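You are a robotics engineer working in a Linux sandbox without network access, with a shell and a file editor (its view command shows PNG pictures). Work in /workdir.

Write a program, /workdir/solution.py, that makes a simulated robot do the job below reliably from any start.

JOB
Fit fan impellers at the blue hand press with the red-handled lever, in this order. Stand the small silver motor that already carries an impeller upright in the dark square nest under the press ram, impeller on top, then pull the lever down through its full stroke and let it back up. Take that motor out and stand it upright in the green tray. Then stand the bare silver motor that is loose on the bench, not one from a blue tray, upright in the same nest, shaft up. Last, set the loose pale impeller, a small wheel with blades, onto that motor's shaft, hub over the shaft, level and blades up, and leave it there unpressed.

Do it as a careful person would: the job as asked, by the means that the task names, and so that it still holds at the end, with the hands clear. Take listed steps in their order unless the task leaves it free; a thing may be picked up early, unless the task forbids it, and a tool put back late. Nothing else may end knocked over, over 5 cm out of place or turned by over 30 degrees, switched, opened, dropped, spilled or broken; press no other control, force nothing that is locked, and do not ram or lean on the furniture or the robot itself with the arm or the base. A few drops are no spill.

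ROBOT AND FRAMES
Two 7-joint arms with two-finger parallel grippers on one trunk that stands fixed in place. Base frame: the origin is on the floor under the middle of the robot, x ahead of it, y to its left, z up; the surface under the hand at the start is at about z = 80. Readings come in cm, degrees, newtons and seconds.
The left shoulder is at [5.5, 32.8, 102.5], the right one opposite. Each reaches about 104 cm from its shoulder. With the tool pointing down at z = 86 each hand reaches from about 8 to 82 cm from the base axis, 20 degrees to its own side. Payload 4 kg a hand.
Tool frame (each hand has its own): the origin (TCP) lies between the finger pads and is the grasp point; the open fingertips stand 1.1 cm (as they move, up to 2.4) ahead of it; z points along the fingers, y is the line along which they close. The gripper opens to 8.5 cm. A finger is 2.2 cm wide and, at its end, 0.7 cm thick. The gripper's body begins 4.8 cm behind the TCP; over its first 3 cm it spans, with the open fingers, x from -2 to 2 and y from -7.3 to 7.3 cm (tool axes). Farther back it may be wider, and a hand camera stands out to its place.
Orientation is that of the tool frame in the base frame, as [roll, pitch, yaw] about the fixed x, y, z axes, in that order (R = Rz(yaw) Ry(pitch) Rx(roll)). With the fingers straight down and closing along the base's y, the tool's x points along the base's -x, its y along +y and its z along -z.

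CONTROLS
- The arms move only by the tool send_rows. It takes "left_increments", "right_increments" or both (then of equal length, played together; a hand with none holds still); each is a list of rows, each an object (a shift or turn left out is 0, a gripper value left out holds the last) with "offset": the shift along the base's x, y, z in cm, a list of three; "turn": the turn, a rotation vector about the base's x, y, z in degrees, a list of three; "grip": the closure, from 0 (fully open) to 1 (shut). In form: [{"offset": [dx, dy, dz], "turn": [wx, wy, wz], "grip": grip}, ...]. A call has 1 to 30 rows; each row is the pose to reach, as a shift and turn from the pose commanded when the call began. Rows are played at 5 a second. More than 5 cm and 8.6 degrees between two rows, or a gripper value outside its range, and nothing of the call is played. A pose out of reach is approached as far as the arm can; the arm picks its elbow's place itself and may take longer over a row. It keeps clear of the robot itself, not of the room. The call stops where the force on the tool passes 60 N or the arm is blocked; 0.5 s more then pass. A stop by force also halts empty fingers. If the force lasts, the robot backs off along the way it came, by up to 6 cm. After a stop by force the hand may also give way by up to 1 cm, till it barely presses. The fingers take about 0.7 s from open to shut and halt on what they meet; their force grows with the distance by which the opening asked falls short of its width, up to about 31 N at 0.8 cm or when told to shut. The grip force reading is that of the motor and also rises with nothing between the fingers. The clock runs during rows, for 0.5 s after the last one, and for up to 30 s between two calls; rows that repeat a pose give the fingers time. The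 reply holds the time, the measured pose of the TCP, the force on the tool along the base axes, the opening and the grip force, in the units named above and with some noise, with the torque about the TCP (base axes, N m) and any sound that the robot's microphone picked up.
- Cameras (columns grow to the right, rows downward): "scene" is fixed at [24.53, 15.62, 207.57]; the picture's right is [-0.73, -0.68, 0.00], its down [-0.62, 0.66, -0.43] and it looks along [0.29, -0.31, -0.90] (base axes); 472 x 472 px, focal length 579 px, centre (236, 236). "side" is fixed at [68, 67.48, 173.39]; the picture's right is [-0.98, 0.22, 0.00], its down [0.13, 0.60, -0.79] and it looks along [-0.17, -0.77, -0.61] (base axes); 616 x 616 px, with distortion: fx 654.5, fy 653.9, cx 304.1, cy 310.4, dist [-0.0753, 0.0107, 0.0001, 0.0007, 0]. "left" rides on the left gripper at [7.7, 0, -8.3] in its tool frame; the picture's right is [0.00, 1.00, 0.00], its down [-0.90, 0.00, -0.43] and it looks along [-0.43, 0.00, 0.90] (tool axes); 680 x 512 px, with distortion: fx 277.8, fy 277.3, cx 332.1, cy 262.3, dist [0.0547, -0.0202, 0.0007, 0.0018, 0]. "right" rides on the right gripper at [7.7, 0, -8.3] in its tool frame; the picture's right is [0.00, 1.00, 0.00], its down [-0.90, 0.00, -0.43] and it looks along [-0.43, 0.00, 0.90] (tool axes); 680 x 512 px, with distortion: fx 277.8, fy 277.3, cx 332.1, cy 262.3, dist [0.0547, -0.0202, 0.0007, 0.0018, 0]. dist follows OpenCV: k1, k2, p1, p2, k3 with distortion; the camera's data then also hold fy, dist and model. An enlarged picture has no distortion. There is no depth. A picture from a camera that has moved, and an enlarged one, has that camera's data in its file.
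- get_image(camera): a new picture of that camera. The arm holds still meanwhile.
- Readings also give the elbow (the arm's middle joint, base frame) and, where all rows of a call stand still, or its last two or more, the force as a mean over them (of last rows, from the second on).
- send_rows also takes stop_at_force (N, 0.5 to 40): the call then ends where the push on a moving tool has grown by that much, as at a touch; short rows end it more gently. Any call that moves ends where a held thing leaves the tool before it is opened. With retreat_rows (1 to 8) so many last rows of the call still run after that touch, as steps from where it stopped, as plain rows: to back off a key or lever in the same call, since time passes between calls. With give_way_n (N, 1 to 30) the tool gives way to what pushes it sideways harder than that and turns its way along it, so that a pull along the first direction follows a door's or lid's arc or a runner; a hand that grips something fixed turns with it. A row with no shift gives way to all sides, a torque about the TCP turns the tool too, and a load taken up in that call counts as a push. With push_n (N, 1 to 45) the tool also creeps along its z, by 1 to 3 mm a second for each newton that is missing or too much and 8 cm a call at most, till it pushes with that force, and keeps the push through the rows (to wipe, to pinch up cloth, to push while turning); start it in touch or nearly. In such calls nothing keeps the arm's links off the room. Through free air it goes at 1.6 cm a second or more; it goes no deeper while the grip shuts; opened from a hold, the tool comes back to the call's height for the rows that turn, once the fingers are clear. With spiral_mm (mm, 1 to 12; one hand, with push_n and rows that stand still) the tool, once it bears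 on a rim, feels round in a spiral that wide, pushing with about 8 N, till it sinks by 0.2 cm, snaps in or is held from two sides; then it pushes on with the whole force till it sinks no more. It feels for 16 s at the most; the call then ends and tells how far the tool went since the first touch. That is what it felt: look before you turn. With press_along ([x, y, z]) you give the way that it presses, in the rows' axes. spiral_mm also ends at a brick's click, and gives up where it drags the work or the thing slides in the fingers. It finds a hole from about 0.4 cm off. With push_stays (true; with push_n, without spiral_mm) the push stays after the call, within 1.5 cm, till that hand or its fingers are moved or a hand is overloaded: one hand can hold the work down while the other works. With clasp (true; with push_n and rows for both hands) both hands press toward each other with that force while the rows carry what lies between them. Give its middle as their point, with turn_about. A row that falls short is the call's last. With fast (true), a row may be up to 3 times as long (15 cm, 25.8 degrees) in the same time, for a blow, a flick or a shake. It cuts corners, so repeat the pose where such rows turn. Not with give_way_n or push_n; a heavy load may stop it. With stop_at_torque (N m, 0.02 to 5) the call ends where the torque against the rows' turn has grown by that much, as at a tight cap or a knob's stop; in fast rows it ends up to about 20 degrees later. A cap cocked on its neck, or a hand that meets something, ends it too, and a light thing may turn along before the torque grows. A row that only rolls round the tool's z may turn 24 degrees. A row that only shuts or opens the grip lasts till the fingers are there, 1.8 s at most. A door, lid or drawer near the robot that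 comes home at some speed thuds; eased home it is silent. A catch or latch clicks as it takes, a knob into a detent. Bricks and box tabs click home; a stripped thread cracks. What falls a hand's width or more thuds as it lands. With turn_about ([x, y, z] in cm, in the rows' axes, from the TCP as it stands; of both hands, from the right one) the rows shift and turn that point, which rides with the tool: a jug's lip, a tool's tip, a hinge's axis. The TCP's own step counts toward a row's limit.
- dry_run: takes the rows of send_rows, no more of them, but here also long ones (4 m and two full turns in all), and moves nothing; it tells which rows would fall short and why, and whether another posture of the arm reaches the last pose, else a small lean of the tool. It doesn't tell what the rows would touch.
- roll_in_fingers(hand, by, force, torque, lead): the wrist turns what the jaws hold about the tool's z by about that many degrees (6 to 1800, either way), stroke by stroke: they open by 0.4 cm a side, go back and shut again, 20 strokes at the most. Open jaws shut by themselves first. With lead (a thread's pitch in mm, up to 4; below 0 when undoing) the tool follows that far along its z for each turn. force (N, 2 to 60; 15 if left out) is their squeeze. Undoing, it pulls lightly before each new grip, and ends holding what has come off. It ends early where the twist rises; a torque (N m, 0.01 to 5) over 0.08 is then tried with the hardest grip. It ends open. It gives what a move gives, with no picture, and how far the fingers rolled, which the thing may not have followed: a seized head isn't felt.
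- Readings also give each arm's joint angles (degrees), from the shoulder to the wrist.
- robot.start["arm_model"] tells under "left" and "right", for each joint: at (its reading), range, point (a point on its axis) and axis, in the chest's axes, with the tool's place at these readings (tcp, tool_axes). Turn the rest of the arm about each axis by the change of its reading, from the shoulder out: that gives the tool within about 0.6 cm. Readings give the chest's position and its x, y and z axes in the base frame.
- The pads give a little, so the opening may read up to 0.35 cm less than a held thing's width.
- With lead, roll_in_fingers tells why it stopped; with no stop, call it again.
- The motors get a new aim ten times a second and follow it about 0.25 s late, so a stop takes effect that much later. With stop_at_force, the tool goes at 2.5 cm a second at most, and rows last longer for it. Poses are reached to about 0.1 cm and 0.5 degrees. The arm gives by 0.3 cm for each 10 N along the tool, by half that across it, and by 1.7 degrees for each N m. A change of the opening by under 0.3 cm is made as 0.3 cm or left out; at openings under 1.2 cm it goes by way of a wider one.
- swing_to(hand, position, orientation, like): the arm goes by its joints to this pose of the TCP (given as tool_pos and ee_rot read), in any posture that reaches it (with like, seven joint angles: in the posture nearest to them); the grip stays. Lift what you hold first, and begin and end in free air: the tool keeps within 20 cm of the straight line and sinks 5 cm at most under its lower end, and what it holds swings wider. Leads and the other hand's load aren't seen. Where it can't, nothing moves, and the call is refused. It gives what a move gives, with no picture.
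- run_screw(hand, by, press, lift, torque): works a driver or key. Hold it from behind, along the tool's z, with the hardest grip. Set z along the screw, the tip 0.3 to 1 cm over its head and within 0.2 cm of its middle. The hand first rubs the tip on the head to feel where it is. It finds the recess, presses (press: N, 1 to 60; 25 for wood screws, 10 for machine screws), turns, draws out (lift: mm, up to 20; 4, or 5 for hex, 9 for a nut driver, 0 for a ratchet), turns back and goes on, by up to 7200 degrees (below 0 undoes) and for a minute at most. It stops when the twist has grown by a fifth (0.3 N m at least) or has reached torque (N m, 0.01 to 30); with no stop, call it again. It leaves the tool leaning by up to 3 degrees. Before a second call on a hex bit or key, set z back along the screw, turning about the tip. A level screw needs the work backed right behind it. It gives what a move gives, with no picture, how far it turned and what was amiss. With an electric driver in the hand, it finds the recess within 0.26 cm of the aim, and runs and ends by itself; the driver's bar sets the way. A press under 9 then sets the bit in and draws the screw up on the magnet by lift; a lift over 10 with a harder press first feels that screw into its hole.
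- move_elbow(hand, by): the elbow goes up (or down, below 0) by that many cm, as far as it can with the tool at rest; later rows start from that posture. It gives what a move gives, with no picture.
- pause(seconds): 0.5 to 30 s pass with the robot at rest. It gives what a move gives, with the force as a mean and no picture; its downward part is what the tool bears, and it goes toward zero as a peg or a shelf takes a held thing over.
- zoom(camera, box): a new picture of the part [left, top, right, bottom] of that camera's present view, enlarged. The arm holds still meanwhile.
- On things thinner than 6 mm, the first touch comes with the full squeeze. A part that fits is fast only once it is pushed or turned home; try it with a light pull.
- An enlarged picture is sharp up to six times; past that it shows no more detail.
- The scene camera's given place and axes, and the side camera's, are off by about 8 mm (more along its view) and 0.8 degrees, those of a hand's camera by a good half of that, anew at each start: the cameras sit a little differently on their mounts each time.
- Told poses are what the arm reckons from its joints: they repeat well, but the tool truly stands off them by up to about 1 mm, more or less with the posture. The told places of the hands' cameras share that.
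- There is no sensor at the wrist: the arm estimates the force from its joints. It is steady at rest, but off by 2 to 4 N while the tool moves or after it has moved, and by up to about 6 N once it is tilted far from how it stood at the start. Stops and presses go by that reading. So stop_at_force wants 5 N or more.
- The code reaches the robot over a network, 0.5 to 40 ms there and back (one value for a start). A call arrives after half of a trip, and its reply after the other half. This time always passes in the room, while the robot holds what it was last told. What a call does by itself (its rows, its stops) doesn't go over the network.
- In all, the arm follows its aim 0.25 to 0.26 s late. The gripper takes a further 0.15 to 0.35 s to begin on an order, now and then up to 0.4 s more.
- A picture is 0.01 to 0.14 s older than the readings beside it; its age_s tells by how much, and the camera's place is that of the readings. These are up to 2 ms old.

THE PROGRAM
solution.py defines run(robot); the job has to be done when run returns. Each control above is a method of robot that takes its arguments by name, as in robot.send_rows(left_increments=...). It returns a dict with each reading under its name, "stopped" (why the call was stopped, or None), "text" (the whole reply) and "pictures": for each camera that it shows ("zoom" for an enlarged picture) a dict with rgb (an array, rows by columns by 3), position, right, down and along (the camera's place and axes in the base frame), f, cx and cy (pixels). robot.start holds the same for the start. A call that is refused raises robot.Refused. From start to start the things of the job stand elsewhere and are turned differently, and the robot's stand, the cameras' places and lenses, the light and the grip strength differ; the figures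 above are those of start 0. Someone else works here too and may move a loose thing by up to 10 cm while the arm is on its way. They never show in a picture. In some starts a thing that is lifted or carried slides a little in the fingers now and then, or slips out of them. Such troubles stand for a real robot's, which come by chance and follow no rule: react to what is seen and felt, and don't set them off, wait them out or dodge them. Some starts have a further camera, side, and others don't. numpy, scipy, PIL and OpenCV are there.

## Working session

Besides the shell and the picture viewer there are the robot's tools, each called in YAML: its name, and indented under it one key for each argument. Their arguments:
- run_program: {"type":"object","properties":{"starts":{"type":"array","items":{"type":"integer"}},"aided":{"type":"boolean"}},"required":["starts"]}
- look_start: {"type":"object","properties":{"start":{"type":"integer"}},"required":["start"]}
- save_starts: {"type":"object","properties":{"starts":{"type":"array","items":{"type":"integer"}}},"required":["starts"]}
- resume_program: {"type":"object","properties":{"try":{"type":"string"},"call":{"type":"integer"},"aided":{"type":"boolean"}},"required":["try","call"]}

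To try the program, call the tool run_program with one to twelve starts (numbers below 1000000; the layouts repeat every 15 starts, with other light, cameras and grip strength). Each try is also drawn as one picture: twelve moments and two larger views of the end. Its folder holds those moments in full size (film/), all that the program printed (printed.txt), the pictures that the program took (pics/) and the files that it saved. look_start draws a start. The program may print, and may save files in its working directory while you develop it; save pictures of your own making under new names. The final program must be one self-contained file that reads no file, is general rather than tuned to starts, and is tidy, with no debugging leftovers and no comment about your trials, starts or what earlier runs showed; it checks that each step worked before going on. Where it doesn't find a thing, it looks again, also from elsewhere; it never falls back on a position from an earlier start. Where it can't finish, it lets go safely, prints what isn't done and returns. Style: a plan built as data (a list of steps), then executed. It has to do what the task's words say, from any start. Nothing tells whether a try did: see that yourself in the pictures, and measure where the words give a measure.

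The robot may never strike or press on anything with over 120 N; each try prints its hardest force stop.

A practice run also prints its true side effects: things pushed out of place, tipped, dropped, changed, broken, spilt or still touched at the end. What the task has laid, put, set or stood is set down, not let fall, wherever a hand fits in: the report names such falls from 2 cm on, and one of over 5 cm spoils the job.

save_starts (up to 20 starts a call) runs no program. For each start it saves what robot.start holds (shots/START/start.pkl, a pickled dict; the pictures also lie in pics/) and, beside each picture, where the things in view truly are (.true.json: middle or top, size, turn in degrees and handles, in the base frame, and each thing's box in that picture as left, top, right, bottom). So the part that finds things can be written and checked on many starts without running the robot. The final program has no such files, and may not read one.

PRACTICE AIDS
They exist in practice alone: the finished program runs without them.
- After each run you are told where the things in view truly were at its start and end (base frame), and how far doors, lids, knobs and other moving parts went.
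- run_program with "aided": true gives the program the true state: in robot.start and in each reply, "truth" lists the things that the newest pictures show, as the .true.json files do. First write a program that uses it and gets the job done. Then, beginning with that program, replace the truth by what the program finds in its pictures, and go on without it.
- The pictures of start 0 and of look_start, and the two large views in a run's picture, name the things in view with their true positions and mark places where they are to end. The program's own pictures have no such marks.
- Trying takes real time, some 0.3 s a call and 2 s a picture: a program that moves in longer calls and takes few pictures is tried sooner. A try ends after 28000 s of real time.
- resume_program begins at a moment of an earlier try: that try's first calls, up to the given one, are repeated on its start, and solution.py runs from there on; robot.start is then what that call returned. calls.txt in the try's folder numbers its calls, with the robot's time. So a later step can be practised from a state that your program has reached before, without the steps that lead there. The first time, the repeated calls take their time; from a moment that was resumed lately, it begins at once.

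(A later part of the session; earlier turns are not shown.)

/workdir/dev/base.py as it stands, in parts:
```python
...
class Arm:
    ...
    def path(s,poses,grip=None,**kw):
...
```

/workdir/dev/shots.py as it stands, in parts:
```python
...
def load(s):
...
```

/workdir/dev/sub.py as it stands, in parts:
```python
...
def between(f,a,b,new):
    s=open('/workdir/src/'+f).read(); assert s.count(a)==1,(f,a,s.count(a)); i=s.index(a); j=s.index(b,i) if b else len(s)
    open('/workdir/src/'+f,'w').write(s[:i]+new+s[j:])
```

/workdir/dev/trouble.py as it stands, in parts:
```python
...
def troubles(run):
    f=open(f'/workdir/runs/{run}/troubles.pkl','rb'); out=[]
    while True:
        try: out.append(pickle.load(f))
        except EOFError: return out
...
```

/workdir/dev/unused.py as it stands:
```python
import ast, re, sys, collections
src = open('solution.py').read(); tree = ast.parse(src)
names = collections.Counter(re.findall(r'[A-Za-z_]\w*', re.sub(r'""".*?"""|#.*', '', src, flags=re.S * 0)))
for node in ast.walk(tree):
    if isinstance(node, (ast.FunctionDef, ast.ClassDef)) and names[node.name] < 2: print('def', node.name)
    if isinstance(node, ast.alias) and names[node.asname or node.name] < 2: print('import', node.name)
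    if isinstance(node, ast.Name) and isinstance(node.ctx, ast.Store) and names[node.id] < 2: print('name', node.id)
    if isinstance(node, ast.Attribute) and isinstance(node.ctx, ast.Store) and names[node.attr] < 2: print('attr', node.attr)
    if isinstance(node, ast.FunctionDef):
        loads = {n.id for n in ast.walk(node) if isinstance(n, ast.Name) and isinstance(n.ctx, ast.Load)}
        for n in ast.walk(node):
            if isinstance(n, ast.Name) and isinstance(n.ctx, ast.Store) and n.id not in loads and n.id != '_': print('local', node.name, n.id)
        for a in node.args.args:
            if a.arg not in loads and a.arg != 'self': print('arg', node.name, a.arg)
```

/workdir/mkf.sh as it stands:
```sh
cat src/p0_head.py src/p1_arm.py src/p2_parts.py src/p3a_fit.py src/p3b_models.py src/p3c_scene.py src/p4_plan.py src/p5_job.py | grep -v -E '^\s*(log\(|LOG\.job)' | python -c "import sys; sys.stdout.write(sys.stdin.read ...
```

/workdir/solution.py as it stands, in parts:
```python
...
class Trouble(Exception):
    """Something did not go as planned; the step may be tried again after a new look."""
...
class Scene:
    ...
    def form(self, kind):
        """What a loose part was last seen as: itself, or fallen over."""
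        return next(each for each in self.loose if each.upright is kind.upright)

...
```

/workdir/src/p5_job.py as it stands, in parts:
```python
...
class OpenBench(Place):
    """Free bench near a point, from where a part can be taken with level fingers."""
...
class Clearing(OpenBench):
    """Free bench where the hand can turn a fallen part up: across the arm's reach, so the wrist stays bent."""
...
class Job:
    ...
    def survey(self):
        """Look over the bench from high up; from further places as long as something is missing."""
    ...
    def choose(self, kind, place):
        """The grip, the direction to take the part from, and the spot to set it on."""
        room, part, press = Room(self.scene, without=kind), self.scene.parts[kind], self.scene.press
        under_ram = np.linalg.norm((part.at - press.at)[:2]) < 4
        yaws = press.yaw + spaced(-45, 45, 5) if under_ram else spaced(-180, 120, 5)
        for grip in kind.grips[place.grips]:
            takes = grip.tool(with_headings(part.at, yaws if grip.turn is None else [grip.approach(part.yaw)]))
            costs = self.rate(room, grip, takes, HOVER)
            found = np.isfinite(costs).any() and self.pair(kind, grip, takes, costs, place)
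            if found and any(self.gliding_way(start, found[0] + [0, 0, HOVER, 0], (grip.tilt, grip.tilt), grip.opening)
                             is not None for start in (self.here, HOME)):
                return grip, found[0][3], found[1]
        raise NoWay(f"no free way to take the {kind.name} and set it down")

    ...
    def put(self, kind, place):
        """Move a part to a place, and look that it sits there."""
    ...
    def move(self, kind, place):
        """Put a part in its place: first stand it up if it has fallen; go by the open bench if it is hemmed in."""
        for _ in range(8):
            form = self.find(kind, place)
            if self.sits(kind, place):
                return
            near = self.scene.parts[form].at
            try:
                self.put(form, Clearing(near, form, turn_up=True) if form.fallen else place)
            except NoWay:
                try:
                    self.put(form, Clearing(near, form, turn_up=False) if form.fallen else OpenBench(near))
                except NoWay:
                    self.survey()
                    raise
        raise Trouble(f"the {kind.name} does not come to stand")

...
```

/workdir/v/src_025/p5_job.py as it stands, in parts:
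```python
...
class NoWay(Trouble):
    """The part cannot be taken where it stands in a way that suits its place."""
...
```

```bash
cd /workdir && for n in 141 153; do echo == $n; grep -E "TROUBLE|MISHAP|TAKEN|snapped|LETGO|DONE|>>|draw back|STOP" runs/042_start$n/log.txt | cut -c1-230 | sed -n '6,60p'; done
```

```text
== 141
59 TAKEN motor with the loose impeller 70 2.70 2.72
68 LETGO
77    snapped motor with the loose impeller [67.91 7.96 83.97]
77 DONE stand the motor that carries an impeller in the nest
100 >> heard: thud
123 DONE pull the lever through its stroke and let it back up
127    snapped pressed motor [67.95 7.98 83.95]
133 TAKEN pressed motor 70 2.55 2.68
144 MISHAP park pressed motor [61.05 -16.87 82.70 -27.65]
144 TROUBLE Trouble('practice mishap') [61.11 -16.97 82.73 -27.41] 70.10 4.48 ['move:1662', '_put_and_knock:1935', 'put:1636', '_carry_and_park:2054']
144 LETGO
149    snapped pressed motor [62.36 -17.62 80.15]
154    snapped pressed motor [62.35 -17.61 80.15]
160 TAKEN pressed motor 70 2.55 2.68
167 TROUBLE FellShort('the arm fell short of its aim') [42.87 -43.76 85.35 -100.71] 70.10 2.68 ['move:1662', '_put_and_knock:1935', 'put:1636', '_carry_and_park:2035', '_carry_and_spill:1985', 'carry:1572', '_follow_and_lose:1899'
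179 LETGO
184    snapped pressed motor [33.81 -22.80 80.15]
189    snapped pressed motor [33.78 -22.82 80.15]
195 TAKEN pressed motor 70 2.55 2.65
207 LETGO
214    snapped pressed motor [42.03 -47.72 80.55]
214 DONE stand that motor in the green tray
223    snapped bare motor [45.44 -2.45 80.15]
228 TAKEN bare motor 70 2.75 2.72
231 STOP stopped in row 8 (left hand): the held thing left the tool; the commanded pose is now the measured one 1 [50.61 0.34 85.37] 0.29
231 TROUBLE Trouble('the arm was stopped: stopped in row 8 (left hand): the held thing left the tool; the commanded pose is now the measured one') [50.61 0.34 85.37 39.34] 69.90 0.29 ['move:1662', '_put_and_knock:1935', 'put:1636'
231 LETGO
236    snapped bare motor [49.73 -0.38 80.15]
240    snapped bare motor [49.73 -0.38 80.15]
246 TAKEN bare motor 70 2.75 2.72
256 LETGO
265    snapped bare motor [67.93 8.05 83.95]
265 DONE stand the bare motor in the nest
266 DONE measure where its shaft stands
273    snapped impeller [44.83 -15.02 80.15]
279 TAKEN impeller 66 2.05 5.17
283 STOP stopped in row 17 (left hand): the held thing left the tool; the commanded pose is now the measured one 1 [53.91 3.34 83.89] 4.03
283 TROUBLE Trouble('the arm was stopped: stopped in row 17 (left hand): the held thing left the tool; the commanded pose is now the measured one') [53.91 3.34 83.89 -16.92] 66.00 4.03 ['move:1662', '_put_and_knock:1935', 'put:163
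283 LETGO
289    snapped impeller [52.89 -0.52 80.15]
300    snapped impeller [52.85 -0.53 80.15]
306 TAKEN impeller 66 2.05 5.17
335 LETGO
341    snapped impeller [67.93 8.07 89.25]
341 DONE set the loose impeller on that shaft
343 DONE take the hand away
== 153
60 TAKEN motor with the loose impeller 70 2.70 2.74
62 STOP stopped in row 8 (left hand): the held thing left the tool; the commanded pose is now the measured one 1 [57.11 8.07 87.03] 0.00
62 TROUBLE Trouble('the arm was stopped: stopped in row 8 (left hand): the held thing left the tool; the commanded pose is now the measured one') [57.11 8.07 87.03 20.98] 70.20 0.00 ['move:1662', '_put_and_knock:1935', 'put:1636',
62 LETGO
69    snapped fallen motor with the loose impeller [57.98 9.44 80.03]
77    snapped fallen motor with the loose impeller [57.96 9.43 80.03]
85 TAKEN fallen motor with the loose impeller 66 2.34 2.66
96 LETGO
102    snapped fallen motor with the loose impeller [46.01 9.44 80.03]
126    snapped fallen motor with the loose impeller [46.14 9.52 80.03]
134 TAKEN fallen motor with the loose impeller -12 3.35 2.63
138 STOP stopped in row 11 (left hand): the held thing left the tool; the commanded pose is now the measured one 1 [53.21 16.14 86.25] 0.00
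138 TROUBLE Trouble('the arm was stopped: stopped in row 11 (left hand): the held thing left the tool; the commanded pose is now the measured one') [53.21 16.14 86.25 57.22] -12.20 0.00 ['move:1662', '_put_and_knock:1935', 'put:16
138 LETGO
144    snapped fallen motor with the loose impeller [51.48 17.42 80.03]
152    snapped fallen motor with the loose impeller [51.48 17.44 80.03]
160 TAKEN fallen motor with the loose impeller -12 3.35 2.66
173 LETGO
181    snapped motor with the loose impeller [42.50 11.48 80.03]
207    snapped motor with the loose impeller [42.50 11.50 80.03]
213 TAKEN motor with the loose impeller 70 2.70 2.74
224 LETGO
233    snapped motor with the loose impeller [68.10 8.03 83.83]
233 DONE stand the motor that carries an impeller in the nest
256 >> heard: thud
279 DONE pull the lever through its stroke and let it back up
286    snapped pressed motor [68.06 8.06 83.98]
291 TAKEN pressed motor 70 2.55 2.74
302 MISHAP park pressed motor [62.00 -16.84 82.73 -42.34]
302 TROUBLE Trouble('practice mishap') [61.58 -16.51 83.26 -42.29] 70.10 4.48 ['move:1662', '_put_and_knock:1935', 'put:1636', '_carry_and_park:2054']
302 LETGO
307    snapped pressed motor [62.64 -16.47 80.18]
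312    snapped pressed motor [62.68 -16.48 80.18]
318 TAKEN pressed motor 70 2.55 2.63
332 LETGO
338    snapped pressed motor [36.30 -32.95 80.58]
338 DONE stand that motor in the green tray
349    snapped bare motor [44.57 20.49 80.18]
355 TAKEN bare motor 70 2.75 2.74
367 LETGO
375    snapped bare motor [67.98 8.05 83.98]
375 DONE stand the bare motor in the nest
376 DONE measure where its shaft stands
384    snapped impeller [45.44 -3.19 80.18]
390 TAKEN impeller 66 2.05 5.11
405 LETGO
412    snapped impeller [67.97 8.04 89.28]
412 DONE set the loose impeller on that shaft
413 DONE take the hand away
```

```bash
cd /workdir && python - <<'E'
import pickle,numpy as np
f=open('runs/042_start141/troubles.pkl','rb')
while True:
    try: t=pickle.load(f)
    except EOFError: break
    print(t['time'],{k:np.round(v,1).tolist() for k,v in t['reply'].items() if k in('left_joint angles','left_elbow','left_tool_pos','left_force')})
print(t['model']['arm_model']['left']['range'])
E
grep -l "fell short" runs/03[5-9]*/printed.txt runs/04*/printed.txt; sed -n 88,104p runs/042_start141/calls.txt
```

```text
143.7 {'left_tool_pos': [61.1, -17.0, 82.7], 'left_force': [0.0, -0.7, -0.3], 'left_joint angles': [51.3, 60.8, 0.1, 100.5, -28.3, -53.1, 9.3], 'left_elbow': [29.4, 4.7, 123.0]}
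166.6 {'left_tool_pos': [42.9, -43.8, 85.4], 'left_force': [1.6, 0.6, 0.1], 'left_joint angles': [40.1, 73.4, -21.3, 57.8, 98.9, -37.1, -54.2], 'left_elbow': [37.2, 7.5, 114.7]}
230.7 {'left_tool_pos': [50.6, 0.3, 85.4], 'left_force': [-0.6, 0.0, 0.6], 'left_joint angles': [73.0, 63.1, 11.6, 82.2, -121.9, -75.5, 37.6], 'left_elbow': [17.5, -2.8, 121.4]}
283.2 {'left_tool_pos': [53.9, 3.3, 83.9], 'left_force': [0.1, 0.8, 0.2], 'left_joint angles': [49.6, 53.2, 5.6, 134.0, -25.9, -70.1, -8.2], 'left_elbow': [28.3, 7.7, 127.7]}
[[-175.0, 175.0], [-126.0, 126.0], [-175.0, 175.0], [2.0, 145.0], [-175.0, 175.0], [-117.0, 117.0], [-175.0, 175.0]]
runs/036_start114/printed.txt
runs/036_start117/printed.txt
runs/042_start141/printed.txt
88 149.0 s zoom
89 152.1 s send_rows
90 153.1 s pause
91 153.1 s get_image
92 154.1 s pause
93 154.2 s zoom
94 155.1 s send_rows
95 158.2 s send_rows
96 159.7 s send_rows
97 166.6 s send_rows
98 171.0 s send_rows
99 172.1 s pause
100 172.1 s zoom
101 178.6 s send_rows
102 179.9 s send_rows
103 181.9 s send_rows
104 182.9 s pause
```

```bash
cd /workdir && python - <<'E'
import sys; sys.path.insert(0,'dev'); from sub import *
between('p5_job.py','''            try:
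                self.put(form, Clearing(near, form, turn_up=True)''','''        raise Trouble(f"the {kind.name} does not come to stand")''',
'''            if form.fallen:
                targets = Clearing(near, form, turn_up=True), Clearing(near, form, turn_up=False)
            else:
                targets = place, OpenBench(near)
            for target in targets:
                with suppress(NoWay):
                    self.put(form, target)
                    break
            else:
                self.survey()
                raise Trouble(f"no free way to take the {form.name} and set it down")
''')
sub('p5_job.py',('''        raise NoWay(f"no free way to take the {kind.name} and set it down")''','''        raise NoWay(kind.name)'''))
E
diff -r src_v41 src; sh mkf.sh && python -c "import solution" && awk 'length>120{print FILENAME": "FNR}' solution.py; wc -l solution.py; grep -n -i -E "log\(|LOG|pickle|open\(|start [0-9]|trial" solution.py; python dev/unused.py; md5sum solution.py
```

```text
diff -r src_v41/p3a_fit.py src/p3a_fit.py
8,9c8,10
< def cell_of(point):
<     return tuple(np.clip(np.round((point[:2] - MAP_CORNER) / CELL), 0, np.subtract(MAP_SHAPE, 1)).astype(int))
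---
> def cell_of(points):
>     cells = np.clip(np.round((points[..., :2] - MAP_CORNER) / CELL), 0, np.subtract(MAP_SHAPE, 1)).astype(int)
>     return cells[..., 0], cells[..., 1]
diff -r src_v41/p3c_scene.py src/p3c_scene.py
29a30
>         self.lost_at = None  # where a part last left the fingers
234a236,237
>         likely = 0 if self.lost_at is None else np.exp(-np.sum((MAP_POINTS - self.lost_at)[..., :2] ** 2, -1) / 12 ** 2)
>         within = True if self.bench is None else (cv2.dilate(np.uint8(self.bench), disc(2)) > 0) | (ground > self.level)
236c239
<             here = (np.abs(ground - level) < 0.8) & (True if self.bench is None else self.bench)
---
>             here = (np.abs(ground - level) < 0.8) & within
238c241,242
<                 scores = match([picture], "pale", level + look.height, look.pattern, others=known)[0] * here
---
>                 scores = match([picture], "pale", level + look.height, look.pattern, others=known)[0]
>                 scores = ((scores + 0.15 * likely) * here).astype(np.float32)
diff -r src_v41/p4_plan.py src/p4_plan.py
36c36
<         self.level = scene.level
---
>         self.level, self.open_bench = scene.level, scene.bench & ~scene.clutter
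56a57,61
>     @cached_property
>     def leeway(self):
>         """How far each place is from the bench's edge and from unknown things."""
>         return ndimage.distance_transform_edt(self.open_bench) * CELL
> 
59d63
<         cells = tuple(np.clip((points[:, :2] - MAP_CORNER) / CELL, 0, np.subtract(MAP_SHAPE, 1)).astype(int).T)
61c65
<         return np.all(points[:, 2] > cv2.dilate(tops.astype(np.float32), disc(2.0))[cells] + 1.5)
---
>         return np.all(points[:, 2] > cv2.dilate(tops.astype(np.float32), disc(2.0))[cell_of(points)] + 1.5)
86c90
< def route(arm, room, start, goal, cloud, tilt, lowest):
---
> def route(arm, room, start, goal, cloud, tilt, lowest, leeway=0.0):
89,90c93,95
<     Carrying low keeps a slip from becoming a fall. Curves with two free control points are
<     compared; each gets the least height that clears what is under the hand.
---
>     Carrying low keeps a slip from becoming a fall, and leeway leaves room to pick the part up again.
>     Curves with two free control points are compared; each gets the least height that clears what
>     is under the hand.
105c110,111
<         cost = np.sum(steps * (1 + 0.7 * (paths[:, 1:, 2] - lowest) + np.maximum(2 - slack[:, 1:], 0)), axis=1)
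---
>         cramped = np.maximum(2 - slack, 0) + 0.4 * np.maximum(leeway - room.leeway[cell_of(paths)], 0)
>         cost = np.sum(steps * (1 + 0.7 * (paths[..., 2] - lowest) + cramped)[:, 1:], axis=1)
diff -r src_v41/p5_job.py src/p5_job.py
100,102c100,101
<         feet = grid(*(self.near[:2, None] + spaced(-span, span, 3)), [scene.level])
<         inland = ndimage.distance_transform_edt(scene.bench) * CELL
<         feet = feet[np.array([inland[cell_of(foot)] > 6 for foot in feet]) & (scene.ground(BARE, feet) == scene.level)]
---
>         feet, room = grid(*(self.near[:2, None] + spaced(-span, span, 3)), [scene.level]), Room(scene)
>         feet = feet[(room.leeway[cell_of(feet)] > 6) & (scene.ground(BARE, feet) == scene.level)]
104c103
<         return feet[Room(scene).limits(np.column_stack([feet, np.zeros(len(feet))]), around, 1.0)[0] < scene.level]
---
>         return feet[room.limits(np.column_stack([feet, np.zeros(len(feet))]), around, 1.0)[0] < scene.level]
274a274
>         """The way for a held part; one that stands against something is first lifted and drawn back."""
278c278,283
<         return route(self.arm, room, start, goal, cloud, grip.tilt, self.scene.level + grip.up + gap)
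---
>         for back in (0, 3):
>             path = route(self.arm, room, start - back * np.r_[heading(start[3]), 0], goal, cloud, grip.tilt,
>                          lowest=self.scene.level + grip.up + gap, leeway=11)
>             if path is not None:
>                 return np.vstack([np.r_[start[:2], path[0, 2], start[3]], path])
>         return None
308c313
<         raise NoWay(f"no free way to take the {kind.name} and set it down")
---
>         raise NoWay(kind.name)
465,468c470,480
<             try:
<                 self.put(form, Clearing(near, form, turn_up=True) if form.fallen else place)
<             except NoWay:
<                 self.put(form, Clearing(near, form, turn_up=False) if form.fallen else OpenBench(near))
---
>             if form.fallen:
>                 targets = Clearing(near, form, turn_up=True), Clearing(near, form, turn_up=False)
>             else:
>                 targets = place, OpenBench(near)
>             for target in targets:
>                 with suppress(NoWay):
>                     self.put(form, target)
>                     break
>             else:
>                 self.survey()
>                 raise Trouble(f"no free way to take the {form.name} and set it down")
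574c586
<             self.dropped = self.scene.load.kind.upright
---
>             self.dropped, self.scene.lost_at = self.scene.load.kind.upright, self.arm.position
1812 solution.py
498:        red, green, blue = np.moveaxis(np.log(self.rgb + 4), -1, 0)
arg missing scene
arg renew scene
arg viewpoint scene
arg viewpoint tool
arg viewpoint scene
21382799839777d0dc8289b2a3779161  solution.py
```

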